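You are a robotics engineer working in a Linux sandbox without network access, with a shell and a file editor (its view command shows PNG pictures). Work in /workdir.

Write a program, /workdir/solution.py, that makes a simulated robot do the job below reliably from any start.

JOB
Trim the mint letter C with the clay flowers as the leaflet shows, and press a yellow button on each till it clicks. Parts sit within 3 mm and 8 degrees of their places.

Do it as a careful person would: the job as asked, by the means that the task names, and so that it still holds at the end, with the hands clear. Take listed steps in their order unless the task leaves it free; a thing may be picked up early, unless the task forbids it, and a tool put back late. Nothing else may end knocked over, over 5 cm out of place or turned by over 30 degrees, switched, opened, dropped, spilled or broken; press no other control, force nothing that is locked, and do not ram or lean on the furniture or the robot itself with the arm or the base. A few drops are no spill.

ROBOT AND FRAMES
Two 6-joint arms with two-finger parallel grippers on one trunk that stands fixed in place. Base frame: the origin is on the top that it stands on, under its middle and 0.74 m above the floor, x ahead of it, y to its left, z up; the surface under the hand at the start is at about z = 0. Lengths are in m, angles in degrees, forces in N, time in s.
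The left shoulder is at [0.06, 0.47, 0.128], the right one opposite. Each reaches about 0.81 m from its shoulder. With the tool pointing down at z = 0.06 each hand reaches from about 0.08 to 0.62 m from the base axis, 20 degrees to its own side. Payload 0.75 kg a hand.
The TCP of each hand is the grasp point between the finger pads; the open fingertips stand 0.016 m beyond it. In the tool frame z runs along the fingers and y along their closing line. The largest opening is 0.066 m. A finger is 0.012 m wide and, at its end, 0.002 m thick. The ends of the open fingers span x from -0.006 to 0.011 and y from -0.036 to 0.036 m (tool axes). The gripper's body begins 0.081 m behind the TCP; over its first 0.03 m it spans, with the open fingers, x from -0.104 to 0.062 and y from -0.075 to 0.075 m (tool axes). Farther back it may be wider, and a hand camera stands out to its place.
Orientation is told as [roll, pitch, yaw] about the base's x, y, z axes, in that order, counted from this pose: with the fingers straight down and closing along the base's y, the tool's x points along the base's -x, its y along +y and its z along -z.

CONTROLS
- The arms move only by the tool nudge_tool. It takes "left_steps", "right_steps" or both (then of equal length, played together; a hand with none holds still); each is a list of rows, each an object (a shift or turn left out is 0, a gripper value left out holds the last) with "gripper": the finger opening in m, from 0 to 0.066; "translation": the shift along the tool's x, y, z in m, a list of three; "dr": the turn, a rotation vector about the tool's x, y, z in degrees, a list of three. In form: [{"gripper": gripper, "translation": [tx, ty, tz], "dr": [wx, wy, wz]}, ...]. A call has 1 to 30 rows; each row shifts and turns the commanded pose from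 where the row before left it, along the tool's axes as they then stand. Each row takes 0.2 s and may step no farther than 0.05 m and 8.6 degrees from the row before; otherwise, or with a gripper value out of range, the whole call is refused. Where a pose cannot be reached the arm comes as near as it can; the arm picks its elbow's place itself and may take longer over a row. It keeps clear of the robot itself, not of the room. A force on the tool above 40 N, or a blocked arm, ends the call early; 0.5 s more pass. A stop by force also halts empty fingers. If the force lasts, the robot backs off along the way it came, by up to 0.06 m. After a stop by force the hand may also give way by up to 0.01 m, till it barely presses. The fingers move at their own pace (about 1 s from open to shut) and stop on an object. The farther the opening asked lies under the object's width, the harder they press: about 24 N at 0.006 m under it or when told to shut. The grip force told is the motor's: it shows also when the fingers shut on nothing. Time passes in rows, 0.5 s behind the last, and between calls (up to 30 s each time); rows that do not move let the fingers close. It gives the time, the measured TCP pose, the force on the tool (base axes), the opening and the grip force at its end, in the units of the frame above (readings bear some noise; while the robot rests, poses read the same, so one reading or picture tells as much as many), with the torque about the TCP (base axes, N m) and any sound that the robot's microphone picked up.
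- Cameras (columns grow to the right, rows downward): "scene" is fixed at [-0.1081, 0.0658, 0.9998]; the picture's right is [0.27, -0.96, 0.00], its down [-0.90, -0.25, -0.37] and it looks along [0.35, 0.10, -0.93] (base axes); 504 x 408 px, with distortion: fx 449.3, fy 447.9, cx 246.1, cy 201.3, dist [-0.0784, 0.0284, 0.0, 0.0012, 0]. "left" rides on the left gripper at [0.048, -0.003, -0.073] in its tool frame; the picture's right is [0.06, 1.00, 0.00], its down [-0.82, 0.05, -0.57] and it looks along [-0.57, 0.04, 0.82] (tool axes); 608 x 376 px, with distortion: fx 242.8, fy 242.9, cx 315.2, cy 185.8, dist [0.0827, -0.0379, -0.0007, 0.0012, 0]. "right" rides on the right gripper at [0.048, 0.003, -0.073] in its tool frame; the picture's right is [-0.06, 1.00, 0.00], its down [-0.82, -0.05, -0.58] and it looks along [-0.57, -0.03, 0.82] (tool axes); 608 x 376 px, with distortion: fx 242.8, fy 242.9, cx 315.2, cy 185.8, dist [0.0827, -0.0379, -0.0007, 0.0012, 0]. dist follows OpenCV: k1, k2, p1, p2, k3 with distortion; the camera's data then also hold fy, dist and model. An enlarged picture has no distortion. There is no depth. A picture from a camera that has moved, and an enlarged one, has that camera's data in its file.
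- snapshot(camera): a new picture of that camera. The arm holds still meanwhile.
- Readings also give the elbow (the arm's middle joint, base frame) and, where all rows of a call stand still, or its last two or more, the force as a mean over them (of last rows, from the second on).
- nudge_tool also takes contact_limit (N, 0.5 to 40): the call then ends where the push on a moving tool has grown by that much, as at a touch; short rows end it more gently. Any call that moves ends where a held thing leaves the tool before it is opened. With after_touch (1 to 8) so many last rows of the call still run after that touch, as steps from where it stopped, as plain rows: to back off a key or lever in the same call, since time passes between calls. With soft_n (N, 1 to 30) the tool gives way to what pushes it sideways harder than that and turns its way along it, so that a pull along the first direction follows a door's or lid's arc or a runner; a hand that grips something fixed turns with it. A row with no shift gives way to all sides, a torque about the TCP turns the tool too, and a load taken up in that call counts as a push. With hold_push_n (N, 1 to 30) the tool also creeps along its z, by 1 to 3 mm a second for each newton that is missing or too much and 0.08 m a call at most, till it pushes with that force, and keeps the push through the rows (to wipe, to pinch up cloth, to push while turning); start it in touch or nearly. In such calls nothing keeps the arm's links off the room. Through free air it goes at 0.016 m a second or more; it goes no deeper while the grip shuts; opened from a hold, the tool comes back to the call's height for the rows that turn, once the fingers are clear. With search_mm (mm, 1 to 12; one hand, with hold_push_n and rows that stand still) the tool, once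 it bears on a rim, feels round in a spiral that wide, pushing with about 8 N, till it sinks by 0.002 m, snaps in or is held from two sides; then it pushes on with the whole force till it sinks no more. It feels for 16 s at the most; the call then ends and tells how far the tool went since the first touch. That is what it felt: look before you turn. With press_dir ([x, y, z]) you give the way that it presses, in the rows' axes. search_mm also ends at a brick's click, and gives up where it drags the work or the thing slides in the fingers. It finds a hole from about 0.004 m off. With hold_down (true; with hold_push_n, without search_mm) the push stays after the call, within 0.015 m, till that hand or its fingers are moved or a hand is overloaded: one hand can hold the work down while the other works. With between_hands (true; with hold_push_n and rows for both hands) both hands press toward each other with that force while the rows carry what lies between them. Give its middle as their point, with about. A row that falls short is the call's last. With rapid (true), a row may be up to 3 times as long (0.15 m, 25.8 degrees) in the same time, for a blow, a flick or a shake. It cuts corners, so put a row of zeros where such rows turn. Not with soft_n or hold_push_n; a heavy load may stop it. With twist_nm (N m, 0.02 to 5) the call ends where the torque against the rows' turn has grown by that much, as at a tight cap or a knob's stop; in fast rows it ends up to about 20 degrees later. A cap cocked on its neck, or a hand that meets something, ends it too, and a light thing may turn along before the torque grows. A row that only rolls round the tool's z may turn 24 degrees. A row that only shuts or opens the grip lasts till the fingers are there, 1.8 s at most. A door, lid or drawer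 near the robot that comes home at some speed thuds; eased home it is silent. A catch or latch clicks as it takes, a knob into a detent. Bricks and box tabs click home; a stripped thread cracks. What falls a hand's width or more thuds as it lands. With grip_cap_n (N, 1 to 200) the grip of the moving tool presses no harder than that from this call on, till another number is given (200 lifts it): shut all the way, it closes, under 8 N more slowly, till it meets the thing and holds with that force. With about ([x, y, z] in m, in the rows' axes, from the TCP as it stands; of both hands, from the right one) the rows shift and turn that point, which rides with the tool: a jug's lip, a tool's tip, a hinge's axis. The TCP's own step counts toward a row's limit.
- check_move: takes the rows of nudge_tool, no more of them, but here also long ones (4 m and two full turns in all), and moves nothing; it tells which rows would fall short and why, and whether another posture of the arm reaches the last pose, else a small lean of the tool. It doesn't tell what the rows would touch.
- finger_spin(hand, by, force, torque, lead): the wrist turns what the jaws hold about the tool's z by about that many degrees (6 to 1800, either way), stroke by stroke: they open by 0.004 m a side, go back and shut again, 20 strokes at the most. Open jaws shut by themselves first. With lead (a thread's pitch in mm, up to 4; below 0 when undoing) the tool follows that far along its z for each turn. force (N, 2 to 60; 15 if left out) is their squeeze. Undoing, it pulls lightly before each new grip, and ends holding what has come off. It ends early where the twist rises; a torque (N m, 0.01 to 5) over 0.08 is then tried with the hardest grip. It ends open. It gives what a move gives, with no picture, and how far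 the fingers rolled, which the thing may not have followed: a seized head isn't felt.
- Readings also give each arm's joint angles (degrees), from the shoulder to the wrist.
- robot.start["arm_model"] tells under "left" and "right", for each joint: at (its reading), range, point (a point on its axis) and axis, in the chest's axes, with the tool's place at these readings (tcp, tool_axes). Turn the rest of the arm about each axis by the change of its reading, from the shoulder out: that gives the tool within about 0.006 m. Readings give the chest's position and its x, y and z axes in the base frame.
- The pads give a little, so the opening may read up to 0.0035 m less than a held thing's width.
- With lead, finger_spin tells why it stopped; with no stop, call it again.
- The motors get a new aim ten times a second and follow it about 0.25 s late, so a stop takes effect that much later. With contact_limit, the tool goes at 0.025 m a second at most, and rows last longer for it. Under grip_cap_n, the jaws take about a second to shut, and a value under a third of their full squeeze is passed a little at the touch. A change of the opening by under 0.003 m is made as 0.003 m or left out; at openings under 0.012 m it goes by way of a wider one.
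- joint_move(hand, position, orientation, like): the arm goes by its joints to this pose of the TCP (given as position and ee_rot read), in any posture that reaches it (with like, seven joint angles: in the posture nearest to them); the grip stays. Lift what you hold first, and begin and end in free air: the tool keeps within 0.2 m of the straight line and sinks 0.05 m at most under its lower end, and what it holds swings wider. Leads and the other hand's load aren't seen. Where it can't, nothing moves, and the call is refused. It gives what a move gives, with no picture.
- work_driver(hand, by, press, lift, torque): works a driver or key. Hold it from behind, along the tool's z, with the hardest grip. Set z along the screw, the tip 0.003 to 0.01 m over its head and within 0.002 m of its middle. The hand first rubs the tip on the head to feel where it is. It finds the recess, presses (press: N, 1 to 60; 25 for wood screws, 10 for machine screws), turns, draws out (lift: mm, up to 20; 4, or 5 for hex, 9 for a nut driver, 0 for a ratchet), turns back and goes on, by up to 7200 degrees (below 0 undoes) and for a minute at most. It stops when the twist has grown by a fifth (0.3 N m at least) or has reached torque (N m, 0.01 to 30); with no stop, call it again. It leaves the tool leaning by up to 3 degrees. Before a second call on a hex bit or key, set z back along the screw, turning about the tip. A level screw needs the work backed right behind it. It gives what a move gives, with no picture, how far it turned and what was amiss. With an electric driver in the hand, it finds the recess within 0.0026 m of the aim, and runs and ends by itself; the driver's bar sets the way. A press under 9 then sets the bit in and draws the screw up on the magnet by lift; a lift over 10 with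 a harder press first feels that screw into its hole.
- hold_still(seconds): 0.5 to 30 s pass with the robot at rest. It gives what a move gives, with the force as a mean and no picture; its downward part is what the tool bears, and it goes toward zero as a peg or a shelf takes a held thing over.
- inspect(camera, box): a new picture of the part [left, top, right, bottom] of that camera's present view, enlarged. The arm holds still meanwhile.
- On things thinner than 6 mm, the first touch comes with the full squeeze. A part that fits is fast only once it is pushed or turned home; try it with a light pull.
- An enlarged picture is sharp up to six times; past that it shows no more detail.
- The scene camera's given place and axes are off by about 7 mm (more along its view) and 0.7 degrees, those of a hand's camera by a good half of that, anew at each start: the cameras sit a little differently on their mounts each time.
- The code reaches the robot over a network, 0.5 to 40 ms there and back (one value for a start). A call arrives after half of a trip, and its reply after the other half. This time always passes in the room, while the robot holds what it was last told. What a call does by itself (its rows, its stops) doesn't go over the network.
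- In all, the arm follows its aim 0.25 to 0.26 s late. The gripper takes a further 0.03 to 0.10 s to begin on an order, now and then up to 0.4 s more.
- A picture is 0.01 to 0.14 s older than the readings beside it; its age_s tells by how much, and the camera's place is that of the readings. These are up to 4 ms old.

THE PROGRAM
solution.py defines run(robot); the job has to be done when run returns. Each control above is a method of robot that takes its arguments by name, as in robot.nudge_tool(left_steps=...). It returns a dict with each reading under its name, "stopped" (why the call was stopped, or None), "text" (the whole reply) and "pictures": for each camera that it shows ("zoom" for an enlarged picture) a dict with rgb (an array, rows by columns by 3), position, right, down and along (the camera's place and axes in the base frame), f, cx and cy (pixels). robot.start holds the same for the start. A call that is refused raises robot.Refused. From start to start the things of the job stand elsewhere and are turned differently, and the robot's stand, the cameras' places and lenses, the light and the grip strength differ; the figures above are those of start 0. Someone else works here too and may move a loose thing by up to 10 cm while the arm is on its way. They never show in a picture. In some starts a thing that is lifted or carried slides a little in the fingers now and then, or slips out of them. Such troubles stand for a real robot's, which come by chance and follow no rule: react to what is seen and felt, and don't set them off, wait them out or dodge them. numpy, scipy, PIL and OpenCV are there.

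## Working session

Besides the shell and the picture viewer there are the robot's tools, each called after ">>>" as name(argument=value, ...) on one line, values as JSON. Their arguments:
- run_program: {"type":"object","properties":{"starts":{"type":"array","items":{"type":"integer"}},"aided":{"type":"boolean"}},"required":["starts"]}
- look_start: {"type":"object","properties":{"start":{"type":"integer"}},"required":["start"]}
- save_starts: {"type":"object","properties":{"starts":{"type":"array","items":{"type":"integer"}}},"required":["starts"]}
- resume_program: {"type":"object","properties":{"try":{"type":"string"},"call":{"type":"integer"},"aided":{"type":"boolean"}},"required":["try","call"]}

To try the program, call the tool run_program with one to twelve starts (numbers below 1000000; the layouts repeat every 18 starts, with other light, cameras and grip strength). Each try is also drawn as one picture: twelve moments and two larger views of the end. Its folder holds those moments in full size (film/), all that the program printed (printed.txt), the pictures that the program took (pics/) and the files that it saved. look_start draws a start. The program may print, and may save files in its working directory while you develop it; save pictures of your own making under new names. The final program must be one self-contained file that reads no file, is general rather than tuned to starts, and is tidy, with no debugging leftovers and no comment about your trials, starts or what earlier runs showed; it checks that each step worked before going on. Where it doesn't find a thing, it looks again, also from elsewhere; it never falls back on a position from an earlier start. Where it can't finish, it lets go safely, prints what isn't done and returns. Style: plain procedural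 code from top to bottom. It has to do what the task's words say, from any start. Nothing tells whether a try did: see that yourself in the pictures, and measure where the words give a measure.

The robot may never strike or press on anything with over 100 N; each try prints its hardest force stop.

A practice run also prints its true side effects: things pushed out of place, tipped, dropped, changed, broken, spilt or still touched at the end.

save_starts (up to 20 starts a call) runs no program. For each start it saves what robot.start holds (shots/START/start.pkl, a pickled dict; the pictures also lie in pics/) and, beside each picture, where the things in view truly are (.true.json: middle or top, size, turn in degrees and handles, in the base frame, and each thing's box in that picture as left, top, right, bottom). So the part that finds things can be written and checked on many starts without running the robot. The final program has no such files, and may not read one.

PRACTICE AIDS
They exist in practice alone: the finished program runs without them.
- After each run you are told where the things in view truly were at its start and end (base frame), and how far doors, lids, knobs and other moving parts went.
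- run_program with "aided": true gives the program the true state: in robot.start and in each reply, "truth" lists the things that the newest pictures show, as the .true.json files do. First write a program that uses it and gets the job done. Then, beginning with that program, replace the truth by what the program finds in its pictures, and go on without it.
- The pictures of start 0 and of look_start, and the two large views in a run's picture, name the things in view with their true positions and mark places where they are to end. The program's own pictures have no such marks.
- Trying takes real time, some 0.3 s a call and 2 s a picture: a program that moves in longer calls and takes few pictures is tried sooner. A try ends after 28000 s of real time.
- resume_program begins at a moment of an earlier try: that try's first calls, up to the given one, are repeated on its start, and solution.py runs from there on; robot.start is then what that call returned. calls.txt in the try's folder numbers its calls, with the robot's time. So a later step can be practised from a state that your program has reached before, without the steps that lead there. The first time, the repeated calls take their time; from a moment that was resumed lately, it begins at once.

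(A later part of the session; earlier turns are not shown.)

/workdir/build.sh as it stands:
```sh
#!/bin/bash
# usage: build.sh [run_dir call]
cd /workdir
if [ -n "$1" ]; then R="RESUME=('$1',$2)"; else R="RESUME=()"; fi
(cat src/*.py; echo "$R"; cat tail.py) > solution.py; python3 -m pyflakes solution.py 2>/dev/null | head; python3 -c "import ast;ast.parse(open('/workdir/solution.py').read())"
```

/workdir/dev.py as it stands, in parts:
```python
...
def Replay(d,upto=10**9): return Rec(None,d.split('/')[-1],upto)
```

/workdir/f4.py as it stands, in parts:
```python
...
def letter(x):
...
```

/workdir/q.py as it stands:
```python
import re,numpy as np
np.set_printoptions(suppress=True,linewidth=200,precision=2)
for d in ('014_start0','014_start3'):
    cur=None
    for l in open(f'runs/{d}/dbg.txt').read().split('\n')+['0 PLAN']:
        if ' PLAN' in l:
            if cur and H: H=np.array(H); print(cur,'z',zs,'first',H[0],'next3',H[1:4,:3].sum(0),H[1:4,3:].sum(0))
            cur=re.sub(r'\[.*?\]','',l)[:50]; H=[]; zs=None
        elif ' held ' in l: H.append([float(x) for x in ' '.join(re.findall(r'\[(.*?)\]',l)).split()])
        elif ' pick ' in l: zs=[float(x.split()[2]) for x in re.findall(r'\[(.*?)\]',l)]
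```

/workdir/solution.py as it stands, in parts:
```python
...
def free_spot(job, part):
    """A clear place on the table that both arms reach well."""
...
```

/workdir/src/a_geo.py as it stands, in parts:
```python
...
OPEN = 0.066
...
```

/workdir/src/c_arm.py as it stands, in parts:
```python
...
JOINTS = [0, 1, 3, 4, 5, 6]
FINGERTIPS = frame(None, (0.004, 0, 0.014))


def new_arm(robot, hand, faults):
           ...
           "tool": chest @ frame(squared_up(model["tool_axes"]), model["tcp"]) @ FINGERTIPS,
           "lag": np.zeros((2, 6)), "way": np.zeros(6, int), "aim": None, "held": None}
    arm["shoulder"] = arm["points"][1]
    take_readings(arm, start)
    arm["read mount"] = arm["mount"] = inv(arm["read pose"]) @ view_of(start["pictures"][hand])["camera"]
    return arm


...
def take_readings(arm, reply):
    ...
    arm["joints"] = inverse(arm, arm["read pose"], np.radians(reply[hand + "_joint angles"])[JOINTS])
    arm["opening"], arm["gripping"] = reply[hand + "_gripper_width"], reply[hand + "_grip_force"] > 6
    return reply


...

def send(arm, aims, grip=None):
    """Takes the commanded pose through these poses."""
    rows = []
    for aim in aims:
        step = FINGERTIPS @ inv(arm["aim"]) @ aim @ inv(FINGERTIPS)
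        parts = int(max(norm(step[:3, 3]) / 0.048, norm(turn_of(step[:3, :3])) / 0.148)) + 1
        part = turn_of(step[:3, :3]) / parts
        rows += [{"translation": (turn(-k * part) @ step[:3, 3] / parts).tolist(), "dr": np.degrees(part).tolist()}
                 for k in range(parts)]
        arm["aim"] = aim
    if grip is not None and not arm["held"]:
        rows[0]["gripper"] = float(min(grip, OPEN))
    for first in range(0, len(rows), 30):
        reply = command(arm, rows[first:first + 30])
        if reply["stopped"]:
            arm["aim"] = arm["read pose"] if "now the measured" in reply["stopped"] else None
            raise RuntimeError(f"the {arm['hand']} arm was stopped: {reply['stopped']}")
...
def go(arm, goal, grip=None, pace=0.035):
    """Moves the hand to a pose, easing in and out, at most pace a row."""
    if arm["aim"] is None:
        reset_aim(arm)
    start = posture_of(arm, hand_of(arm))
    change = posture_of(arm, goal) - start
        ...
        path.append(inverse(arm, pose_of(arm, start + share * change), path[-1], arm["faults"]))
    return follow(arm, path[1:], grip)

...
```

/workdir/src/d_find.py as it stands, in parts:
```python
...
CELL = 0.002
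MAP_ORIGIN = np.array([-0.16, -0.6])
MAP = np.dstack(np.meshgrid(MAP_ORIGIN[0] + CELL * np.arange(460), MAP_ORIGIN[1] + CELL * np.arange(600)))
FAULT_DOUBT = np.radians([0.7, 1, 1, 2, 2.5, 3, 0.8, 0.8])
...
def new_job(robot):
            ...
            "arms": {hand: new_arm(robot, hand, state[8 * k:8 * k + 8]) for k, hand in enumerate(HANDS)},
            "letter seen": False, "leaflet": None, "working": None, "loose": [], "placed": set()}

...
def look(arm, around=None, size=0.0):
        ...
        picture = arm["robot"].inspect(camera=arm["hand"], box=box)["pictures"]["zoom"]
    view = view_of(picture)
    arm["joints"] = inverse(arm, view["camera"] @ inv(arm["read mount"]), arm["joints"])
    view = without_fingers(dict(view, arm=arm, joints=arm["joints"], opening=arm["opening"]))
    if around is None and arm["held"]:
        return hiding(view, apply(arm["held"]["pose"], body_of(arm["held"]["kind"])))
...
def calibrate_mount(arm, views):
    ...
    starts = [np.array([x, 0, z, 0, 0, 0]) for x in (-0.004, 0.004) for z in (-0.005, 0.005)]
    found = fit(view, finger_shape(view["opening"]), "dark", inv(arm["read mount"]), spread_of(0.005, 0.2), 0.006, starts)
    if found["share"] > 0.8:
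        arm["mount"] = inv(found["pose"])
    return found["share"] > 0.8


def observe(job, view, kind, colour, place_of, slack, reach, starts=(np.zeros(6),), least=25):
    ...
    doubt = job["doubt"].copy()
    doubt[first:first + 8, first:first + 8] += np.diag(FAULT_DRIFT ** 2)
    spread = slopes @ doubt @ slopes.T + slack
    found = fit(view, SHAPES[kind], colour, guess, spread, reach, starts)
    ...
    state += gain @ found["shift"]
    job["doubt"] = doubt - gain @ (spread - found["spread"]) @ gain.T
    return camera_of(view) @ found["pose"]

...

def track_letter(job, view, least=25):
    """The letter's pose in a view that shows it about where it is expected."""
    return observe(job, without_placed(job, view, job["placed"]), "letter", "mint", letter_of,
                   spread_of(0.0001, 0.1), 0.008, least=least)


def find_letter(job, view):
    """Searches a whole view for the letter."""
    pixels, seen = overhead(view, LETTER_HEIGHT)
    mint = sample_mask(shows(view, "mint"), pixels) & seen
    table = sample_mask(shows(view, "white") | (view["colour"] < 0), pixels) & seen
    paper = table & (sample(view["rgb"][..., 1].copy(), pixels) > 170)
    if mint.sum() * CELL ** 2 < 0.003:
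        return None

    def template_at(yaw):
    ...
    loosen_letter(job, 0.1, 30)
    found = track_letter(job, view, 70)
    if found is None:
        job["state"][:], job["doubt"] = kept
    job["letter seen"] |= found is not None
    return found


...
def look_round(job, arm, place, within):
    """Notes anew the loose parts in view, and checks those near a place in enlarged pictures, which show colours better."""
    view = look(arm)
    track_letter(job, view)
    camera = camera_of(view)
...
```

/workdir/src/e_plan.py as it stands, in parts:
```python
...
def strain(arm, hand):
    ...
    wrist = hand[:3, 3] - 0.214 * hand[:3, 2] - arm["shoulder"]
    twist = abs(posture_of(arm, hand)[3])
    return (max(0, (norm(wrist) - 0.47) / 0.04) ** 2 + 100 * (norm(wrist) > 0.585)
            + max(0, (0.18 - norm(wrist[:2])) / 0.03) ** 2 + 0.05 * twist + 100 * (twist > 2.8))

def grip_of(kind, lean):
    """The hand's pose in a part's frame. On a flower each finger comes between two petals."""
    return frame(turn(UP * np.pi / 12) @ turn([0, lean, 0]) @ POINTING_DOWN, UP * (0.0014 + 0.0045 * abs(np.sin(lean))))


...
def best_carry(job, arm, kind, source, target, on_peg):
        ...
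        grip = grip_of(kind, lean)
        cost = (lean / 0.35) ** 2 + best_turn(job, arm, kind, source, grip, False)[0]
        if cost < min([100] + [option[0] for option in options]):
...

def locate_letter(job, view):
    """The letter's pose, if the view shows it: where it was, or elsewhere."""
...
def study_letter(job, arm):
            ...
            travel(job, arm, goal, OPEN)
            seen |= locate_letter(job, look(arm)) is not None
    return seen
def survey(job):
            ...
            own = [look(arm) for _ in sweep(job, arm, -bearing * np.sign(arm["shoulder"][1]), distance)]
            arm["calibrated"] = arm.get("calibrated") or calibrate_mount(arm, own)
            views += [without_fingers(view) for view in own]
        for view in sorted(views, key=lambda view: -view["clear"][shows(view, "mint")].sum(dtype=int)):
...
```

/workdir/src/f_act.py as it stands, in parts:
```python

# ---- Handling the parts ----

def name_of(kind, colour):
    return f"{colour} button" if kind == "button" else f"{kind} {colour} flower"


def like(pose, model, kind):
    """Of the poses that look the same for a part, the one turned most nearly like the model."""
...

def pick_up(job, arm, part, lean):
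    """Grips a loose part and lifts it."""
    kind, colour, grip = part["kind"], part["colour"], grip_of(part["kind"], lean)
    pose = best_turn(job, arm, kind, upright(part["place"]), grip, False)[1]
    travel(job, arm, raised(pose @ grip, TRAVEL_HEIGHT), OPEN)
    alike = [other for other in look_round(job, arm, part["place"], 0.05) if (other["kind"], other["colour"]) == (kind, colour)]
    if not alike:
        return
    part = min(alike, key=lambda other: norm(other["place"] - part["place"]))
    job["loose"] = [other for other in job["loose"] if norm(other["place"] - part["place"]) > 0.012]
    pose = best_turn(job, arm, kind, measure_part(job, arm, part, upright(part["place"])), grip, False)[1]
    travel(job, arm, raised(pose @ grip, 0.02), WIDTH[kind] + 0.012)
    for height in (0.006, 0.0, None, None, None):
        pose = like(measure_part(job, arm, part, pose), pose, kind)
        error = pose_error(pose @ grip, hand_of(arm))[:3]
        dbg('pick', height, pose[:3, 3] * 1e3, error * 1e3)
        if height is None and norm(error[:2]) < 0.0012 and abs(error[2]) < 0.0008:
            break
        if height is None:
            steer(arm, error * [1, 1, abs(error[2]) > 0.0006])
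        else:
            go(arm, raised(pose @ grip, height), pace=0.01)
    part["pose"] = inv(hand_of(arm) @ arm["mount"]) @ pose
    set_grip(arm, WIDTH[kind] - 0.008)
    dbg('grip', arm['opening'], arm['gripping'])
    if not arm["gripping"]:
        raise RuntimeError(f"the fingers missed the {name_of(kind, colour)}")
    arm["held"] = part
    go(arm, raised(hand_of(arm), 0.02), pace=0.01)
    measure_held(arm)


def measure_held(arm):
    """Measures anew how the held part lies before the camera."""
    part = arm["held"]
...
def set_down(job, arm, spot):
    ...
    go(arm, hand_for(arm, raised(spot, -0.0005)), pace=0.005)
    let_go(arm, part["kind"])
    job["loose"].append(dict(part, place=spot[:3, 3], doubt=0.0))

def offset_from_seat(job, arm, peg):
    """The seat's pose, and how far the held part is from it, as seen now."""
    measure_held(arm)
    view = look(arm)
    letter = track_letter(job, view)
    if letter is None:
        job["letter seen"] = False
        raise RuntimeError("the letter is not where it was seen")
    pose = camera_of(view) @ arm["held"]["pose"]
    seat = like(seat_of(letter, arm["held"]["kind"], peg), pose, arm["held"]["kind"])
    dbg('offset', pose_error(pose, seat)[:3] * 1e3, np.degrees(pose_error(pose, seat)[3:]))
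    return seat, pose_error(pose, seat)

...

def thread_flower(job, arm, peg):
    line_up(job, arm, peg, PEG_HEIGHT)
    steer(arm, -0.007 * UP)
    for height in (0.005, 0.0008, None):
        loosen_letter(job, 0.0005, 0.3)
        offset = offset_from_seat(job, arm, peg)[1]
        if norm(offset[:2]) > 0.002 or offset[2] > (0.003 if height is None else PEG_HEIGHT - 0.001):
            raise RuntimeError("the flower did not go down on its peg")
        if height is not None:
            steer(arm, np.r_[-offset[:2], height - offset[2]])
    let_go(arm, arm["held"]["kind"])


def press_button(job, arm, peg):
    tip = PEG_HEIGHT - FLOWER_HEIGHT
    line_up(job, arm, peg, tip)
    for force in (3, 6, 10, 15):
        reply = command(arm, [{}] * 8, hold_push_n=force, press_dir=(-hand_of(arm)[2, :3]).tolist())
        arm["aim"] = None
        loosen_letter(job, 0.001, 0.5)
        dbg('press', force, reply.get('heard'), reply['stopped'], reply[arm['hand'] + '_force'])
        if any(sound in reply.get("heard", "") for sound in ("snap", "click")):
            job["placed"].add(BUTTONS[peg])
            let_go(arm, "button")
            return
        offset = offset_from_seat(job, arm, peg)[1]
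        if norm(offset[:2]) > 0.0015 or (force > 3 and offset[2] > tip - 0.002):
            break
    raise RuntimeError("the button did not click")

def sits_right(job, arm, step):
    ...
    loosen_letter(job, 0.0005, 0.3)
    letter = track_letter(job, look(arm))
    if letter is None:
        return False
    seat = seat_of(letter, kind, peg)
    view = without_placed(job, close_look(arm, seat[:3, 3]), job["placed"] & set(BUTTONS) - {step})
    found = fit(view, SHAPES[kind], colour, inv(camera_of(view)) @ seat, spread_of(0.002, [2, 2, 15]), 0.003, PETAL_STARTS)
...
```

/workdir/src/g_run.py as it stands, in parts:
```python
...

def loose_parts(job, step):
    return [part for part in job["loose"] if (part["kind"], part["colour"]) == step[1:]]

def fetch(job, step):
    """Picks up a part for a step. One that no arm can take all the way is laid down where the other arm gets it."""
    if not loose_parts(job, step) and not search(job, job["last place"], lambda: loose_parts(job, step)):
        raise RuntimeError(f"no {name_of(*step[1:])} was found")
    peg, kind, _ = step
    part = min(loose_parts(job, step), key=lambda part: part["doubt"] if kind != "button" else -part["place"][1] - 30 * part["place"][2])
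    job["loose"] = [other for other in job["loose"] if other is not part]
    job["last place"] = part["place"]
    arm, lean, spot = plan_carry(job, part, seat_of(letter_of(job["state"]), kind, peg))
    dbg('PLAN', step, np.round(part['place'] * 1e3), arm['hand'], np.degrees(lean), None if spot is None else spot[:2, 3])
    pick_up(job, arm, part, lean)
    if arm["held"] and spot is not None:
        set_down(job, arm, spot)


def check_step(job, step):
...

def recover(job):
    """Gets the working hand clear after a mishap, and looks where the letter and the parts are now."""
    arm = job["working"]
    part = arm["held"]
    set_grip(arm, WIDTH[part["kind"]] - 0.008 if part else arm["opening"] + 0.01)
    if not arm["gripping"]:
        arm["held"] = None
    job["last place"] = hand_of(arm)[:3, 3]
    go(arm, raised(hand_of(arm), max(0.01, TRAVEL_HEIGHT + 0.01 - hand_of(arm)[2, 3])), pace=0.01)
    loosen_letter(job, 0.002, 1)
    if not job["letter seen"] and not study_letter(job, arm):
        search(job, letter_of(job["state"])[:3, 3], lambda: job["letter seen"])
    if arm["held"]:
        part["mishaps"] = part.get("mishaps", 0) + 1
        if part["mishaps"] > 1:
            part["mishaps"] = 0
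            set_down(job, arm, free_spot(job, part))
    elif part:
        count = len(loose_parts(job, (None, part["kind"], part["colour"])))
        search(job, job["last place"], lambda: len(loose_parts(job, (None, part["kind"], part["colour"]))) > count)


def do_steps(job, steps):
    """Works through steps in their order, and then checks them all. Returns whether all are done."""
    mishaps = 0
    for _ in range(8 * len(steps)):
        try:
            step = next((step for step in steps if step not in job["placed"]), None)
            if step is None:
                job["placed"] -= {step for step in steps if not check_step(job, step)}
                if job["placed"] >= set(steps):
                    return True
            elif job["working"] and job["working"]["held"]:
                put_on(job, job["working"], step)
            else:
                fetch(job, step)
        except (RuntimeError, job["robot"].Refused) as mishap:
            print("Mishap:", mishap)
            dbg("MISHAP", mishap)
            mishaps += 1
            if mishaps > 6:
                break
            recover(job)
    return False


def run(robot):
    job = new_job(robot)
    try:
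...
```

```bash
cd /workdir && python3 - <<'EOF'
import re
def edit(f,*pairs):
    s=open(f).read()
    for a,b in pairs:
        assert s.count(a)==1,(f,a,s.count(a))
        s=s.replace(a,b)
    open(f,'w').write(s)
def replace_def(f,name,new):
    s=open(f).read()
    m=re.search(r'^def '+name+r'\(.*?(?=^def |\Z|^# ----)',s,re.S|re.M); assert m,name
    tail='\n\n' if m.end()<len(s) and new else ''
    s=s[:m.start()]+(new.strip('\n')+'\n' if new else '')+tail+s[m.end():]
    open(f,'w').write(s)
import inspect
open('ed.py','w').write('''import re
def edit(f,*pairs):
    f='/workdir/src/'+f; s=open(f).read()
    for a,b in pairs:
        assert s.count(a)==1,(f,a,s.count(a))
        s=s.replace(a,b)
    open(f,'w').write(s)
def put(f,name,new):
    f='/workdir/src/'+f; s=open(f).read()
    m=re.search(r'^def '+name+r'\\(.*?(?=^def |\\Z|^# ----)',s,re.S|re.M); assert m,name
    tail='\\n\\n' if m.end()<len(s) and new else ''
    s=s[:m.start()]+(new.strip('\\n')+'\\n' if new else '')+tail+s[m.end():]
    open(f,'w').write(s.rstrip('\\n')+'\\n')
''')
EOF
python3 - <<'EOF'
from ed import *
edit('c_arm.py',
 ('FINGERTIPS = frame(None, (0.004, 0, 0.014))\n','FINGERTIPS = frame(None, (0.004, 0, 0.014))\nSTIFFNESS = np.array([np.inf, 300, 400, np.inf, np.inf, np.inf])\n'),
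 ('"way": np.zeros(6, int), "aim": None, "held": None}','"aim": None, "held": None, "clicked": False, "calibrated": False}'),
 ('arm["read mount"] = arm["mount"] = inv','arm["mount"] = inv'),
 ('''reply[hand + "_grip_force"] > 6
''','''reply[hand + "_grip_force"] > 6
    arm["clicked"] |= any(sound in (reply.get("heard") or "") for sound in ("snap", "click"))
'''))
put('c_arm.py','follow','''
def follow(arm, path, grip=None, free=True):
    """Takes the joints through these readings, each led by its lag in the way that it turns.

    A joint at rest is aimed at the middle of its dead band, where it doesn't creep. Free moves teach the lag.
    """
    if arm["aim"] is None:
        reset_aim(arm)
    aims, last = [], arm["joints"]
    way, moved = np.zeros(6, int), np.zeros(6, bool)
    for joints in path:
        turning = np.abs(joints - last) > np.radians(0.02)
        way, last = np.where(turning, joints > last, way), np.where(turning, joints, last)
        moved |= turning
        lag = usual_lag(arm, joints) + arm["lag"]
        aims.append(forward(arm, joints + np.where(moved, lag[way, range(6)], lag.mean(0)))[0])
    send(arm, aims + aims[-1:] * 2 * int(moved.any()) + [forward(arm, path[-1] + lag.mean(0))[0]], grip)
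    short = np.where(moved & free, path[-1] - arm["joints"], 0).clip(-0.01, 0.01)
    arm["lag"][way, range(6)] += 0.7 * short
    arm["lag"][1 - way, range(6)] += 0.2 * short
    dbg('short', arm['hand'], len(path), np.degrees(path[-1] - arm["joints"]), np.round(ROBOT.last[arm['hand'] + '_force']), ROBOT.last.get('heard', ''))
''')
put('c_arm.py','send','''
def send(arm, aims, grip=None):
    """Takes the commanded pose through these poses."""
    rows = []
    for aim in aims:
        step = FINGERTIPS @ inv(arm["aim"]) @ aim @ inv(FINGERTIPS)
        parts = int(max(norm(step[:3, 3]) / 0.048, norm(turn_of(step[:3, :3])) / 0.148)) + 1
        part = turn_of(step[:3, :3]) / parts
        rows += [{"translation": (turn(-k * part) @ step[:3, 3] / parts).tolist(), "dr": np.degrees(part).tolist()}
                 for k in range(parts)]
        arm["aim"] = aim
    if grip is not None and not arm["held"]:
        rows[0]["gripper"] = float(min(grip, OPEN))
    for first in range(0, len(rows), 30):
        command(arm, rows[first:first + 30])
''')
put('c_arm.py','command','''
def command(arm, rows):
    reply = arm["robot"].nudge_tool(**{arm["hand"] + "_steps": rows})
    take_readings(arm, reply)
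    if reply["stopped"]:
        arm["aim"] = arm["read pose"] if "now the measured" in reply["stopped"] else None
        raise RuntimeError(f"the {arm['hand']} arm was stopped: {reply['stopped']}")
''')
edit('c_arm.py',('''("snap", "click"))
    return reply
''','''("snap", "click"))
'''),
('''    if arm["aim"] is None:
        reset_aim(arm)
    start = posture_of''','''    start = posture_of'''),
('    return follow(arm, path[1:], grip)','    follow(arm, path[1:], grip)'))
put('c_arm.py','steer','''
def swing_of(arm):
    """How the fingertips move for each unit that they rise when the shoulder alone turns."""
    way = forward(arm, arm["joints"], arm["faults"])[1][:3, 1]
    return way / way[2]


def steer(arm, shift, slack=0.0005, free=True):
    """Shifts the fingertips a little. The wrist turns only in jerks and is left alone, like a joint with little to do.

    The height may be off by slack.
    """
    jacobian = forward(arm, arm["joints"], arm["faults"])[1][:3]
    change = np.r_[np.linalg.solve(jacobian[:, :3], shift), 0, 0, 0]
    change[np.abs(change) * norm(jacobian[:2], axis=0) < [0.0003, np.inf, 0.0005, 0, 0, 0]] = 0
    rise = shift[2] - jacobian[2] @ change
    change[1] = rise / jacobian[2, 1] if abs(rise) > slack else 0
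    dbg('steer', shift * 1e3, np.degrees(change[:3]))
    shares = np.linspace(0, 1, 3 + int(abs(shift[2]) / 0.004))[1:]
    follow(arm, [arm["joints"] + share * change for share in shares], free=free)


def push_down(arm, force):
    """Winds shoulder and elbow up so that the fingertips push down about this much harder."""
    change = -force * forward(arm, arm["joints"])[1][2] / STIFFNESS
    follow(arm, [arm["joints"] + share * change for share in (0.4, 0.7, 1, 1)], free=False)
''')

edit('d_find.py',
 ('MAP_ORIGIN = np.array([-0.16, -0.6])','MAP_ORIGIN = np.array([-0.11, -0.6])'),('np.arange(460)','np.arange(435)'),
 ('''    view = view_of(picture)
    arm["joints"] = inverse(arm, view["camera"] @ inv(arm["read mount"]), arm["joints"])
    view = without_fingers(dict(view, arm=arm, joints=arm["joints"], opening=arm["opening"]))
''','''    view = without_fingers(dict(view_of(picture), arm=arm, joints=arm["joints"], opening=arm["opening"]))
'''),
 ('''    found = fit(view, finger_shape(view["opening"]), "dark", inv(arm["read mount"]), spread_of(0.005, 0.2), 0.006, starts)
    if found["share"] > 0.8:
        arm["mount"] = inv(found["pose"])
    return found["share"] > 0.8
''','''    guess = inv(view["camera"]) @ forward(arm, view["joints"])[0]
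    found = fit(view, finger_shape(view["opening"]), "dark", guess, spread_of(0.005, 0.2), 0.006, starts)
    if found["share"] > 0.8:
        arm["mount"], arm["calibrated"] = inv(found["pose"]), True
'''),
 ('''    doubt[first:first + 8, first:first + 8] += np.diag(FAULT_DRIFT ** 2)
''','''    if view["joints"] is not job["last joints"]:
        doubt[first:first + 8, first:first + 8] += np.diag(FAULT_DRIFT ** 2)
'''),
 ('''    job["doubt"] = doubt - gain @ (spread - found["spread"]) @ gain.T
''','''    job["doubt"], job["last joints"] = doubt - gain @ (spread - found["spread"]) @ gain.T, view["joints"]
'''),
 ('"letter seen": False, "leaflet": None,','"last joints": None, "letter seen": False, "leaflet": None,'),
 ('''    found = track_letter(job, view, 70)
    if found is None:
        job["state"][:], job["doubt"] = kept
    job["letter seen"] |= found is not None
    return found
''','''    found = track_letter(job, view, 70 - 4 * len(job["placed"] & set(DESIGN)))
    if not found:
        job["state"][:], job["doubt"] = kept
    job["letter seen"] |= found
    return found
'''),
 ('''< 0.003:
        return None
''','''< 0.003:
        return False
'''),
 ('"""Searches a whole view for the letter."""','"""Searches a whole view for the letter. Returns whether it is found."""'))
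put('d_find.py','track_letter','''
def track_letter(job, view, least=25):
    """Corrects the state by the letter's outline and by the flowers on it. Returns whether the view shows either."""
    seen = [observe(job, without_placed(job, view, job["placed"]), "letter", "mint", letter_of,
                    spread_of(0.0001, 0.1), 0.008, least=least)]
    view = without_placed(job, view, job["placed"] & set(BUTTONS))
    for peg, kind, colour in sorted(job["placed"] & set(DESIGN)):
        seen.append(observe(job, view, kind, colour, lambda state: seat_of(letter_of(state), kind, peg),
                            spread_of([0.0005, 0.0005, 0.001], [3, 3, 4]), 0.003, least=45))
    return any(pose is not None for pose in seen)
''')

edit('e_plan.py',
 ('''    twist = abs(posture_of(arm, hand)[3])
''','''    bearing, _, _, twist = np.abs(posture_of(arm, hand)[:4])
'''),
 ('100 * (twist > 2.8))','100 * (twist > 2.8 or bearing > 2.1))'),
 ('''    return frame(turn(UP * np.pi / 12) @ turn([0, lean, 0]) @ POINTING_DOWN, UP * (0.0014 + 0.0045 * abs(np.sin(lean))))
''','''    height = (0.0022 if kind == "button" else 0.0014) + 0.0045 * abs(np.sin(lean))
    return frame(turn(UP * np.pi / 12) @ turn([0, lean, 0]) @ POINTING_DOWN, UP * height)
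'''),
 ('cost = (lean / 0.35) ** 2 + best','cost = ((lean - 0.06) / 0.33) ** 2 + best'),
 ('''            arm["calibrated"] = arm.get("calibrated") or calibrate_mount(arm, own)
''','''            if not arm["calibrated"]:
                calibrate_mount(arm, own)
'''),
 ('seen |= locate_letter(job, look(arm)) is not None','''view = look(arm)
            seen |= (job["letter seen"] and track_letter(job, view)) or find_letter(job, view)'''))
put('e_plan.py','locate_letter','')

put('f_act.py','pick_up','''
def pick_up(job, arm, part, lean):
    """Grips a loose part and lifts it. Nothing is picked up if a closer look doesn't show the part there."""
    kind, colour, grip = part["kind"], part["colour"], grip_of(part["kind"], lean)
    pose = best_turn(job, arm, kind, upright(part["place"]), grip, False)[1]
    travel(job, arm, raised(pose @ grip, TRAVEL_HEIGHT), OPEN)
    alike = [other for other in look_round(job, arm, part["place"], 0.05)
             if (other["kind"], other["colour"]) == (kind, colour)]
    if not alike:
        return
    part = min(alike, key=lambda other: norm(other["place"] - part["place"]))
    job["loose"] = [other for other in job["loose"] if norm(other["place"] - part["place"]) > 0.012]
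    pose = best_turn(job, arm, kind, measure_part(job, arm, part, upright(part["place"])), grip, False)[1]
    travel(job, arm, raised(pose @ grip, 0.02), WIDTH[kind] + 0.012)
    pose = like(measure_part(job, arm, part, pose), pose, kind)
    go(arm, raised(pose @ grip, 0.005), pace=0.01)
    for attempt in range(8):
        pose = like(measure_part(job, arm, part, pose), pose, kind)
        error = pose_error(pose @ grip, hand_of(arm))
        dbg('pick', pose[:3, 3] * 1e3, error[:3] * 1e3, np.degrees(error[3:]))
        if norm(error[:3] / [0.0013, 0.0013, 0.0008]) < 1 + 0.15 * attempt:
            break
        steer(arm, error[:3])
    else:
        raise RuntimeError(f"the fingers could not be brought round the {name_of(kind, colour)}")
    set_grip(arm, WIDTH[kind] - 0.008)
    dbg('grip', arm['opening'], arm['gripping'])
    if not arm["gripping"]:
        raise RuntimeError(f"the fingers missed the {name_of(kind, colour)}")
    part["pose"] = inv(hand_of(arm) @ arm["mount"]) @ pose
    arm["held"], arm["clicked"] = part, False
    measure_held(arm, JUST_GRIPPED)
    go(arm, raised(hand_of(arm), 0.02), pace=0.01)
''')
put('f_act.py','measure_held','''
def measure_held(arm, changes=CARRIED):
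    """Measures how the held part lies before the camera, allowing for the least of these changes that explains it."""
    part = arm["held"]
    view = look(arm, apply(part["pose"], 0.005 * UP), 0.03 + 0.8 * WIDTH[part["kind"]])
    for lengths, degrees in changes:
        spread = spread_of(lengths, degrees)
        found = fit(view, SHAPES[part["kind"]], part["colour"], part["pose"], spread, 0.002 + np.max(lengths))
        surprise = found["shift"] @ inv(spread) @ found["shift"]
        dbg('held', round(found['share'], 2), found['count'], found['shift'][:3] * 1e3, np.degrees(found['shift'][3:]), round(surprise), arm['opening'])
        if found["share"] > 0.65 and surprise < 30:
            if lengths is not CARRIED[0][0]:
                part["pose"] = found["pose"]
            return found["pose"]
    raise RuntimeError(f"the {name_of(part['kind'], part['colour'])} doesn't lie right in the fingers")
''')
edit('f_act.py',('''# ---- Handling the parts ----
''','''# ---- Handling the parts ----

# How far a held part may have shifted and turned in the fingers, in its own frame, from the likeliest change on.
JUST_GRIPPED = [([0.002, 0.002, 0.0003], [1, 1, 5]), (0.004, 10)]
CARRIED = [(0.00015, [0.5, 0.5, 2]), ([0.0006, 0.0006, 0.003], 3), (0.004, 10)]

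'''))
put('f_act.py','let_go','''
def let_go(arm):
    """Takes the push off the held part, opens the fingers and lifts them clear."""
    follow(arm, [arm["joints"]])
    kind, arm["held"] = arm["held"]["kind"], None
    set_grip(arm, WIDTH[kind] + 0.01)
    go(arm, raised(hand_of(arm), 0.035), pace=0.015)
''')
edit('f_act.py',('    let_go(arm, part["kind"])','    let_go(arm)'))
put('f_act.py','offset_from_seat','''
def offset_from_seat(job, arm, peg):
    """The seat's pose, and how far the held part is from it, as seen now."""
    held, view = measure_held(arm), look(arm)
    if not track_letter(job, view):
        job["letter seen"] = False
        raise RuntimeError("the letter is not where it was seen")
    pose = camera_of(view) @ held
    seat = like(seat_of(letter_of(job["state"]), arm["held"]["kind"], peg), pose, arm["held"]["kind"])
    dbg('offset', pose_error(pose, seat)[:3] * 1e3, np.degrees(pose_error(pose, seat)[3:]))
    return seat, pose_error(pose, seat)
''')
put('f_act.py','line_up','''
def line_up(job, arm, peg, tip, aside):
    """Brings the held part to where the shoulder's swing takes it onto the peg's tip, or aside of it. Returns the gap."""
    for attempt in range(16):
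        seat, offset = offset_from_seat(job, arm, peg)
        gap, swing = offset[2] - tip, swing_of(arm)
        miss = offset[:3] - swing * (gap + 0.001) - UP * (tip - 0.001) - aside
        dbg('miss', attempt, miss[:2] * 1e3, round(gap * 1e3, 1))
        if norm(miss) > 0.008 or norm(offset[3:]) > 0.05 or gap > 0.013:
            go(arm, hand_for(arm, raised(seat, tip + 0.007)), pace=0.01)
        elif norm(miss) > 0.0006 + 0.00005 * attempt:
            steer(arm, swing * (0.0045 - gap) - miss, slack=0.0025)
        else:
            return gap
    raise RuntimeError("the part could not be lined up with its peg")


def lower_onto(job, arm, peg):
    """Slides the held part down its peg. Where it lands on the tip, it is tried again a little nearer or farther."""
    kind = arm["held"]["kind"]
    seat = best_turn(job, arm, kind, seat_of(letter_of(job["state"]), kind, peg), hand_for(arm, np.eye(4)), True)[1]
    travel(job, arm, hand_for(arm, raised(seat, TRAVEL_HEIGHT - seat[2, 3])))
    tip = LETTER_HEIGHT + PEG_HEIGHT - seat[2, 3]
    along = np.cross(hand_of(arm)[:3, 1], UP)
    for aside in (0, 0.0015, -0.0015):
        gap = line_up(job, arm, peg, tip, aside * along)
        for _ in range(2):
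            steer(arm, -swing_of(arm) * (gap + 0.005), free=False)
            loosen_letter(job, 0.0005, 0.3)
            offset = offset_from_seat(job, arm, peg)[1]
            gap = offset[2] - tip
            if norm(offset[:2]) > 0.004:
                break
            if gap < -0.003:
                return offset
        steer(arm, UP * (0.005 - gap), free=False)
    raise RuntimeError("the part did not go onto its peg")
''')
put('f_act.py','thread_flower','''
def thread_flower(job, arm, peg):
    offset = lower_onto(job, arm, peg)
    for _ in range(5):
        steer(arm, np.r_[-0.5 * offset[:2], max(0.0005 - offset[2], -0.006)], free=False)
        loosen_letter(job, 0.0005, 0.3)
        offset = offset_from_seat(job, arm, peg)[1]
        if offset[2] < 0.002 and norm(offset[:2]) < 0.004:
            let_go(arm)
            return
    raise RuntimeError("the flower did not go down its peg")
''')
put('f_act.py','press_button','''
def press_button(job, arm, peg):
    try:
        steer(arm, -UP * lower_onto(job, arm, peg)[2], free=False)
        for force in (8, 12, 17, 23):
            if not arm["clicked"]:
                push_down(arm, force)
                dbg('press', force, arm['clicked'], ROBOT.last[arm['hand'] + '_force'])
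    finally:
        loosen_letter(job, 0.001, 0.5)
        if arm["clicked"]:
            job["placed"].add(BUTTONS[peg])
            let_go(arm)
    if not arm["clicked"]:
        raise RuntimeError("the button did not click")
''')
edit('f_act.py',('''    letter = track_letter(job, look(arm))
    if letter is None:
        return False
    seat = seat_of(letter, kind, peg)
''','''    if not track_letter(job, look(arm)):
        return False
    seat = seat_of(letter_of(job["state"]), kind, peg)
'''))
EOF
sed -n 1,200p src/c_arm.py | grep -n "def \|return" | head -50
```

```text
10:def new_arm(robot, hand, faults):
23:    return arm
26:def forward(arm, joints, faults=None):
39:    return pose, np.hstack([np.cross(axes, pose[:3, 3] - points), axes]).T
42:def inverse(arm, goal, joints, faults=None):
50:    return joints
53:def hand_of(arm):
54:    return forward(arm, arm["joints"], arm["faults"])[0]
57:def take_readings(arm, reply):
66:def command(arm, rows):
74:def reset_aim(arm):
85:def usual_lag(arm, joints):
88:    return np.radians([[-0.1, -0.6 - 3.5 * reach, -0.6, -0.1, -0.2, -0.15],
92:def send(arm, aims, grip=None):
108:def follow(arm, path, grip=None, free=True):
130:def posture_of(arm, pose):
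135:    return np.array([bearing, norm(offset), pose[2, 3], wrap(yaw - bearing), pitch, roll])
138:def pose_of(arm, posture):
141:    return frame(rotation, arc(distance, height, [bearing])[0] + arm["shoulder"] * [1, 1, 0])
144:def go(arm, goal, grip=None, pace=0.035):
158:def swing_of(arm):
161:    return way / way[2]
164:def steer(arm, shift, slack=0.0005, free=True):
179:def push_down(arm, force):
185:def set_grip(arm, opening):
```

```bash
cd /workdir && python3 - <<'EOF'
import pickle,glob
seen=set()
for f in sorted(glob.glob('runs/*/log.pkl')):
    try: log=pickle.load(open(f,'rb'))
    except Exception as e: print(f,e); continue
    for k,e in enumerate(log):
        try: n,kw,r=e
        except Exception: break
        if r.get('stopped'): print(f[5:15],k,n,r['stopped'][:300])
        if r.get('heard'): seen.add(r['heard'])
print(seen)
EOF
grep -h -i "stop" runs/*/printed.txt | sort | uniq | cut -c1-260 | head
```

```text
014_start0 413 nudge_tool stopped in row 25 (left hand): the arm was blocked (arm near the robot's body); the commanded pose is now the measured one
016_start3 141 nudge_tool stopped in row 2 (right hand): the force on the tool passed its limit at 40 N (the readings are from after the stop); the commanded pose is now the measured one
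016_start3 148 nudge_tool stopped in row 2 (right hand): the force on the tool passed its limit at 45 N (the readings are from after the stop); the commanded pose is now the measured one
016_start3 154 nudge_tool stopped in row 3 (right hand): the force on the tool passed its limit at 41 N (the readings are from after the stop); the commanded pose is now the measured one
{'snap'}
    raise RuntimeError(f"the {arm['hand']} arm was stopped: {reply['stopped']}")
Mishap: the left arm was stopped: stopped in row 25 (left hand): the arm was blocked (arm near the robot's body); the commanded pose is now the measured one
RuntimeError: the right arm was stopped: stopped in row 24 (right hand): the held thing left the tool; the commanded pose is now the measured one
dict_keys(['stopped', 'text', 't', 'left_position', 'left_ee_rot', 'left_force', 'left_wrist_torque', 'left_gripper_width', 'left_grip_force', 'left_joint angles', 'left_elbow', 'right_position', 'right_ee_rot', 'right_force', 'right_wrist_torque', 'right_grip
dict_keys(['stopped', 'text', 't', 'left_position', 'left_ee_rot', 'left_force', 'left_wrist_torque', 'left_gripper_width', 'left_grip_force', 'left_joint angles', 'left_elbow', 'right_position', 'right_ee_rot', 'right_force', 'right_wrist_torque', 'right_grip
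dict_keys(['stopped', 'text', 'taken', 'truth', 'pictures'])
the right arm was stopped: stopped in row 2 (right hand): the force on the tool passed its limit at 40 N (the readings are from after the stop); the commanded pose is now the measured one
the right arm was stopped: stopped in row 2 (right hand): the force on the tool passed its limit at 45 N (the readings are from after the stop); the commanded pose is now the measured one
the right arm was stopped: stopped in row 3 (right hand): the force on the tool passed its limit at 41 N (the readings are from after the stop); the commanded pose is now the measured one
{'stopped': None, 'text': 'right hand would fall short: row 1, 2, 3 (row 1: the arm is stretched; short by 0.042 m and 0.0 degrees; no clear posture reaches the last pose from here)', 'right hand would fall short': 'row 1, 2, 3 (row 1: the arm is stretched; sh
```

```bash
cd /workdir && python3 - <<'EOF'
from ed import *
edit('f_act.py',('''            if lengths is not CARRIED[0][0]:
''','''            if np.max(lengths) > 0.001:
'''),
('''    """Measures how the held part lies before the camera, allowing for the least of these changes that explains it."""
''','''    """The held part's pose before the camera, found by the least of these changes that explains the picture.

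    The pose on record is replaced only by a large change, so that the fits' small errors don't add up.
    """
'''))
edit('c_arm.py',('''    arm["lag"][1 - way, range(6)] += 0.2 * short
''','''    arm["lag"][1 - way, range(6)] += 0.2 * short
    if free and np.abs(path[-1] - arm["joints"]).max() > 0.05:
        arm["aim"] = None
'''))
put('g_run.py','fetch','''
def fetch(job, step):
    """Picks up a part for a step. One that no arm can take all the way is laid down where the other arm gets it."""
    peg, kind, colour = step
    if not loose_parts(job, kind, colour) and not search(job, job["last place"], lambda: loose_parts(job, kind, colour)):
        raise RuntimeError(f"no {name_of(kind, colour)} was found")
    part = min(loose_parts(job, kind, colour), key=lambda part: order_of(part))
    job["loose"] = [other for other in job["loose"] if other is not part]
    job["last place"] = part["place"]
    arm, lean, spot = plan_carry(job, part, seat_of(letter_of(job["state"]), kind, peg))
    dbg('PLAN', step, np.round(part['place'] * 1e3), arm['hand'], np.degrees(lean), None if spot is None else spot[:2, 3])
    pick_up(job, arm, part, lean)
    if arm["held"] and spot is not None:
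        set_down(job, arm, spot)
'''.replace('lambda part: order_of(part)','order_of'))
put('g_run.py','loose_parts','''
def loose_parts(job, kind, colour):
    return [part for part in job["loose"] if (part["kind"], part["colour"]) == (kind, colour)]


def order_of(part):
    """Of flowers the surest sighting comes first. Buttons go from left to right, like their pegs, after any on the letter."""
    return -part["place"][1] - 30 * part["place"][2] if part["kind"] == "button" else part["doubt"]
''')
put('g_run.py','recover','''
def recover(job):
    """Gets the working hand clear after a mishap, and looks where the letter and the parts are now."""
    arm = job["working"]
    part = arm["held"]
    set_grip(arm, WIDTH[part["kind"]] - 0.008 if part else arm["opening"] + 0.01)
    if not arm["gripping"]:
        arm["held"] = None
    job["last place"] = hand_of(arm)[:3, 3]
    go(arm, raised(hand_of(arm), max(0.01, TRAVEL_HEIGHT + 0.01 - hand_of(arm)[2, 3])), pace=0.01)
    loosen_letter(job, 0.002, 1)
    if not job["letter seen"] and not study_letter(job, arm):
        search(job, letter_of(job["state"])[:3, 3], lambda: job["letter seen"])
    if arm["held"]:
        part["mishaps"] = part.get("mishaps", 0) + 1
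        if part["mishaps"] > 1:
            part["mishaps"] = 0
            set_down(job, arm, free_spot(job, part))
    elif part:
        count = len(loose_parts(job, part["kind"], part["colour"]))
        search(job, job["last place"], lambda: len(loose_parts(job, part["kind"], part["colour"])) > count)
''')
put('g_run.py','do_steps','''
def do_steps(job, steps):
    """Works through steps in their order. Returns whether all are done, and the flowers still sit right at the end."""
    mishaps, upset = 0, False
    for _ in range(10 * len(steps)):
        try:
            step = next((step for step in steps if step not in job["placed"]), None)
            if upset:
                upset = False
                recover(job)
            elif step is None:
                job["placed"] -= {step for step in steps if step in DESIGN and not check_step(job, step)}
                if job["placed"] >= set(steps):
                    return True
            elif job["working"] and job["working"]["held"]:
                put_on(job, job["working"], step)
            else:
                fetch(job, step)
        except (RuntimeError, job["robot"].Refused) as mishap:
            print("Mishap:", mishap)
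            dbg("MISHAP", mishap)
            mishaps, upset = mishaps + 1, job["working"] is not None
            if mishaps > 10:
                break
    return False
''')
EOF
./build.sh; grep -n "read mount\|locate_letter\|\"way\"" solution.py; cat > u1.py <<'EOF'
exec(open('dev.py').read())
ROBOT=Replay('014_start3')
try: run(ROBOT)
except Done as e: print('done',e)
EOF
python3 u1.py 2>&1 | tail -30
```

```text
2 short right 12 [ 0.14  0.02  0.29 -0.1  -0.01  0.14] [10.  1.  5.] 
4 short left 15 [-0.    0.02  0.15  0.21  0.07 -0.03] [ 10. -11.   6.] 
6 short left 11 [-0.14  0.24 -0.33  0.1  -0.   -0.27] [-8. 10. -7.] 
8 short left 11 [ 0.06 -0.24  0.13 -0.2  -0.24  0.12] [-4.  6. -4.] 
10 short left 11 [-0.13  0.04 -0.06 -0.    0.03 -0.06] [  8. -11.   7.] 
12 short left 11 [-0.05  0.13 -0.11 -0.1   0.38  0.11] [  8. -11.   6.] 
14 short left 11 [ 0.11 -0.1   0.25  0.   -0.15 -0.12] [ 6. -8.  2.] 
17 short left 30 [-0.06  0.12 -0.13 -0.1  -0.09  0.14] [ 8. -1.  2.] 
done (18, 'nudge_tool', 'snapshot')
```

>>> run_program(starts=[0,3,1,4], aided=true)

```text
start 0: the program ran to its end; ended at 1100 s after 871 calls; force stops 0; side effects: none; picture: runs/017_start0/film.png
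truly, at the start (base frame, m): pegged cee letter middle [0.35, 0.059, 0.024], turned -90.0 degrees; large clay flower middle [0.285, -0.233, 0.005], turned 111.0 degrees; small clay flower middle [0.429, 0.267, 0.005], turned 32.0 degrees; large clay flower middle [0.182, 0.059, 0.005], turned -80.0 degrees; small clay flower middle [0.313, -0.133, 0.005], turned 3.0 degrees; large clay flower middle [0.079, -0.195, 0.005], turned -42.0 degrees; small clay flower middle [0.197, 0.373, 0.005], turned 74.0 degrees; flower button middle [0.294, -0.059, 0.007], turned 125.0 degrees; flower button middle [0.434, 0.391, 0.007], turned 96.0 degrees; flower button middle [0.486, 0.036, 0.007], turned -67.0 degrees; flower button middle [0.408, -0.086, 0.007], turned 137.0 degrees; flower button middle [0.511, -0.199, 0.007], turned -127.0 degrees; flower button middle [0.341, 0.161, 0.007], turned -3.0 degrees; leaflet middle [0.619, 0.056, 0.133], turned -92.0 degrees
truly, at the end (base frame, m): pegged cee letter middle [0.348, 0.056, 0.024], turned -91.0 degrees; large clay flower middle [0.401, 0.011, 0.036], turned -60.0 degrees; small clay flower middle [0.418, 0.06, 0.036], turned 30.0 degrees; large clay flower middle [0.376, 0.096, 0.036], turned -1.0 degrees; small clay flower middle [0.321, 0.097, 0.036], turned 30.0 degrees; large clay flower middle [0.28, 0.062, 0.036], turned 148.0 degrees; small clay flower middle [0.294, 0.011, 0.036], turned -90.0 degrees; flower button middle [0.418, 0.061, 0.047], turned -141.0 degrees; flower button middle [0.321, 0.097, 0.047], turned -151.0 degrees; flower button middle [0.279, 0.062, 0.047], turned 149.0 degrees; flower button middle [0.295, 0.011, 0.047], turned 106.0 degrees; flower button middle [0.511, -0.199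, 0.007], turned -127.0 degrees; flower button middle [0.377, 0.096, 0.047], turned -20.0 degrees
Not done: the yellow button on peg 1 from the letter's upper end.

start 3: the program ran to its end; ended at 792 s after 652 calls; force stops 0; side effects: none; picture: runs/017_start3/film.png
truly, at the start (base frame, m): pegged cee letter middle [0.311, -0.026, 0.024], turned -91.0 degrees; large clay flower middle [0.471, -0.159, 0.005], turned -23.0 degrees; small clay flower middle [0.121, -0.002, 0.005], turned 21.0 degrees; large clay flower middle [0.195, 0.101, 0.005], turned -4.0 degrees; small clay flower middle [0.437, -0.259, 0.005], turned -59.0 degrees; large clay flower middle [0.194, -0.304, 0.005], turned -134.0 degrees; small clay flower middle [0.347, 0.252, 0.005], turned -17.0 degrees; flower button middle [0.28, 0.083, 0.007], turned -96.0 degrees; flower button middle [0.402, 0.191, 0.007], turned -177.0 degrees; flower button middle [0.256, -0.139, 0.007], turned 71.0 degrees; flower button middle [0.203, -0.161, 0.007], turned -170.0 degrees; flower button middle [0.324, -0.305, 0.007], turned -98.0 degrees; flower button middle [0.291, -0.241, 0.007], turned -137.0 degrees; leaflet middle [0.613, 0.134, 0.133], turned -90.0 degrees
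truly, at the end (base frame, m): pegged cee letter middle [0.312, -0.027, 0.024], turned -89.0 degrees; large clay flower middle [0.367, -0.071, 0.036], turned 1.0 degrees; small clay flower middle [0.382, -0.02, 0.036], turned -29.0 degrees; large clay flower middle [0.339, 0.014, 0.036], turned -149.0 degrees; small clay flower middle [0.284, 0.013, 0.036], turned 1.0 degrees; large clay flower middle [0.244, -0.023, 0.036], turned 0.0 degrees; small clay flower middle [0.26, -0.073, 0.036], turned -61.0 degrees; flower button middle [0.26, -0.073, 0.047], turned -131.0 degrees; flower button middle [0.339, 0.014, 0.047], turned 38.0 degrees; flower button middle [0.284, 0.013, 0.047], turned 106.0 degrees; flower button middle [0.382, -0.02, 0.047], turned 178.0 degrees; flower button middle [0.367, -0.071, 0.047], turned 163.0 degrees; flower button middle [0.243, -0.023, 0.047], turned 19.0 degrees
Mishap: the fingers could not be brought round the yellow button

start 1: the program ran to its end; ended at 731 s after 626 calls; force stops 0; side effects: none; picture: runs/017_start1/film.png
truly, at the start (base frame, m): pegged cee letter middle [0.24, -0.087, 0.024], turned -97.0 degrees; large clay flower middle [-0.029, -0.291, 0.005], turned -152.0 degrees; small clay flower middle [0.275, 0.137, 0.005], turned -168.0 degrees; large clay flower middle [0.132, 0.288, 0.005], turned -94.0 degrees; small clay flower middle [0.096, -0.205, 0.005], turned -68.0 degrees; large clay flower middle [0.106, 0.053, 0.005], turned -170.0 degrees; small clay flower middle [0.245, 0.243, 0.005], turned -132.0 degrees; flower button middle [0.209, 0.028, 0.007], turned -98.0 degrees; flower button middle [-0.012, 0.076, 0.007], turned 93.0 degrees; flower button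 middle [0.095, -0.128, 0.007], turned 84.0 degrees; flower button middle [0.2, 0.081, 0.007], turned -41.0 degrees; flower button middle [0.051, -0.074, 0.007], turned 60.0 degrees; flower button middle [0.058, -0.275, 0.007], turned 83.0 degrees; leaflet middle [0.506, -0.064, 0.133], turned -90.0 degrees
truly, at the end (base frame, m): pegged cee letter middle [0.238, -0.086, 0.024], turned -97.0 degrees; large clay flower middle [0.286, -0.137, 0.036], turned 23.0 degrees; small clay flower middle [0.307, -0.09, 0.036], turned -157.0 degrees; large clay flower middle [0.271, -0.05, 0.036], turned 53.0 degrees; small clay flower middle [0.216, -0.042, 0.036], turned -37.0 degrees; large clay flower middle [0.17, -0.073, 0.036], turned -127.0 degrees; small clay flower middle [0.179, -0.124, 0.036], turned -157.0 degrees; flower button middle [0.17, -0.073, 0.047], turned -10.0 degrees; flower button middle [0.271, -0.049, 0.047], turned 65.0 degrees; flower button middle [0.18, -0.124, 0.047], turned -95.0 degrees; flower button middle [0.216, -0.043, 0.047], turned 100.0 degrees; flower button middle [0.308, -0.09, 0.047], turned -54.0 degrees; flower button middle [0.286, -0.138, 0.047], turned -55.0 degrees
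Mishap: the small pink flower was lost from sight
Mishap: the small pink flower was lost from sight

start 4: the program ran to its end; ended at 836 s after 744 calls; force stops 0; side effects: none; picture: runs/017_start4/film.png
truly, at the start (base frame, m): pegged cee letter middle [0.316, -0.067, 0.024], turned -160.0 degrees; large clay flower middle [0.338, -0.352, 0.005], turned -86.0 degrees; small clay flower middle [0.376, 0.235, 0.005], turned 52.0 degrees; large clay flower middle [0.245, 0.203, 0.005], turned 122.0 degrees; small clay flower middle [0.309, -0.231, 0.005], turned -87.0 degrees; large clay flower middle [0.214, -0.339, 0.005], turned -111.0 degrees; small clay flower middle [0.175, 0.007, 0.005], turned -50.0 degrees; flower button middle [0.432, 0.247, 0.007], turned -20.0 degrees; flower button middle [0.146, 0.056, 0.007], turned -11.0 degrees; flower button middle [0.353, 0.089, 0.007], turned 41.0 degrees; flower button middle [0.217, 0.087, 0.007], turned 84.0 degrees; flower button middle [0.163, -0.213, 0.007], turned 77.0 degrees; flower button middle [0.29, -0.278, 0.007], turned -117.0 degrees; leaflet middle [0.583, -0.102, 0.133], turned -85.0 degrees
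truly, at the end (base frame, m): pegged cee letter middle [0.316, -0.062, 0.024], turned -158.0 degrees; large clay flower middle [0.294, -0.129, 0.036], turned 173.0 degrees; small clay flower middle [0.347, -0.124, 0.036], turned -69.0 degrees; large clay flower middle [0.363, -0.073, 0.036], turned 112.0 degrees; small clay flower middle [0.343, -0.021, 0.036], turned -99.0 degrees; large clay flower middle [0.295, 0.003, 0.036], turned -129.0 degrees; small clay flower middle [0.255, -0.03, 0.036], turned 172.0 degrees; flower button middle [0.295, 0.004, 0.047], turned 53.0 degrees; flower button middle [0.343, -0.021, 0.047], turned -57.0 degrees; flower button middle [0.364, -0.073, 0.047], turned 39.0 degrees; flower button middle [0.254, -0.03, 0.047], turned 75.0 degrees; flower button middle [0.347, -0.124, 0.047], turned -59.0 degrees; flower button middle [0.294, -0.129, 0.047], turned 109.0 degrees
Mishap: the button did not click
Mishap: the button did not click
Mishap: the yellow button was lost from sight
```

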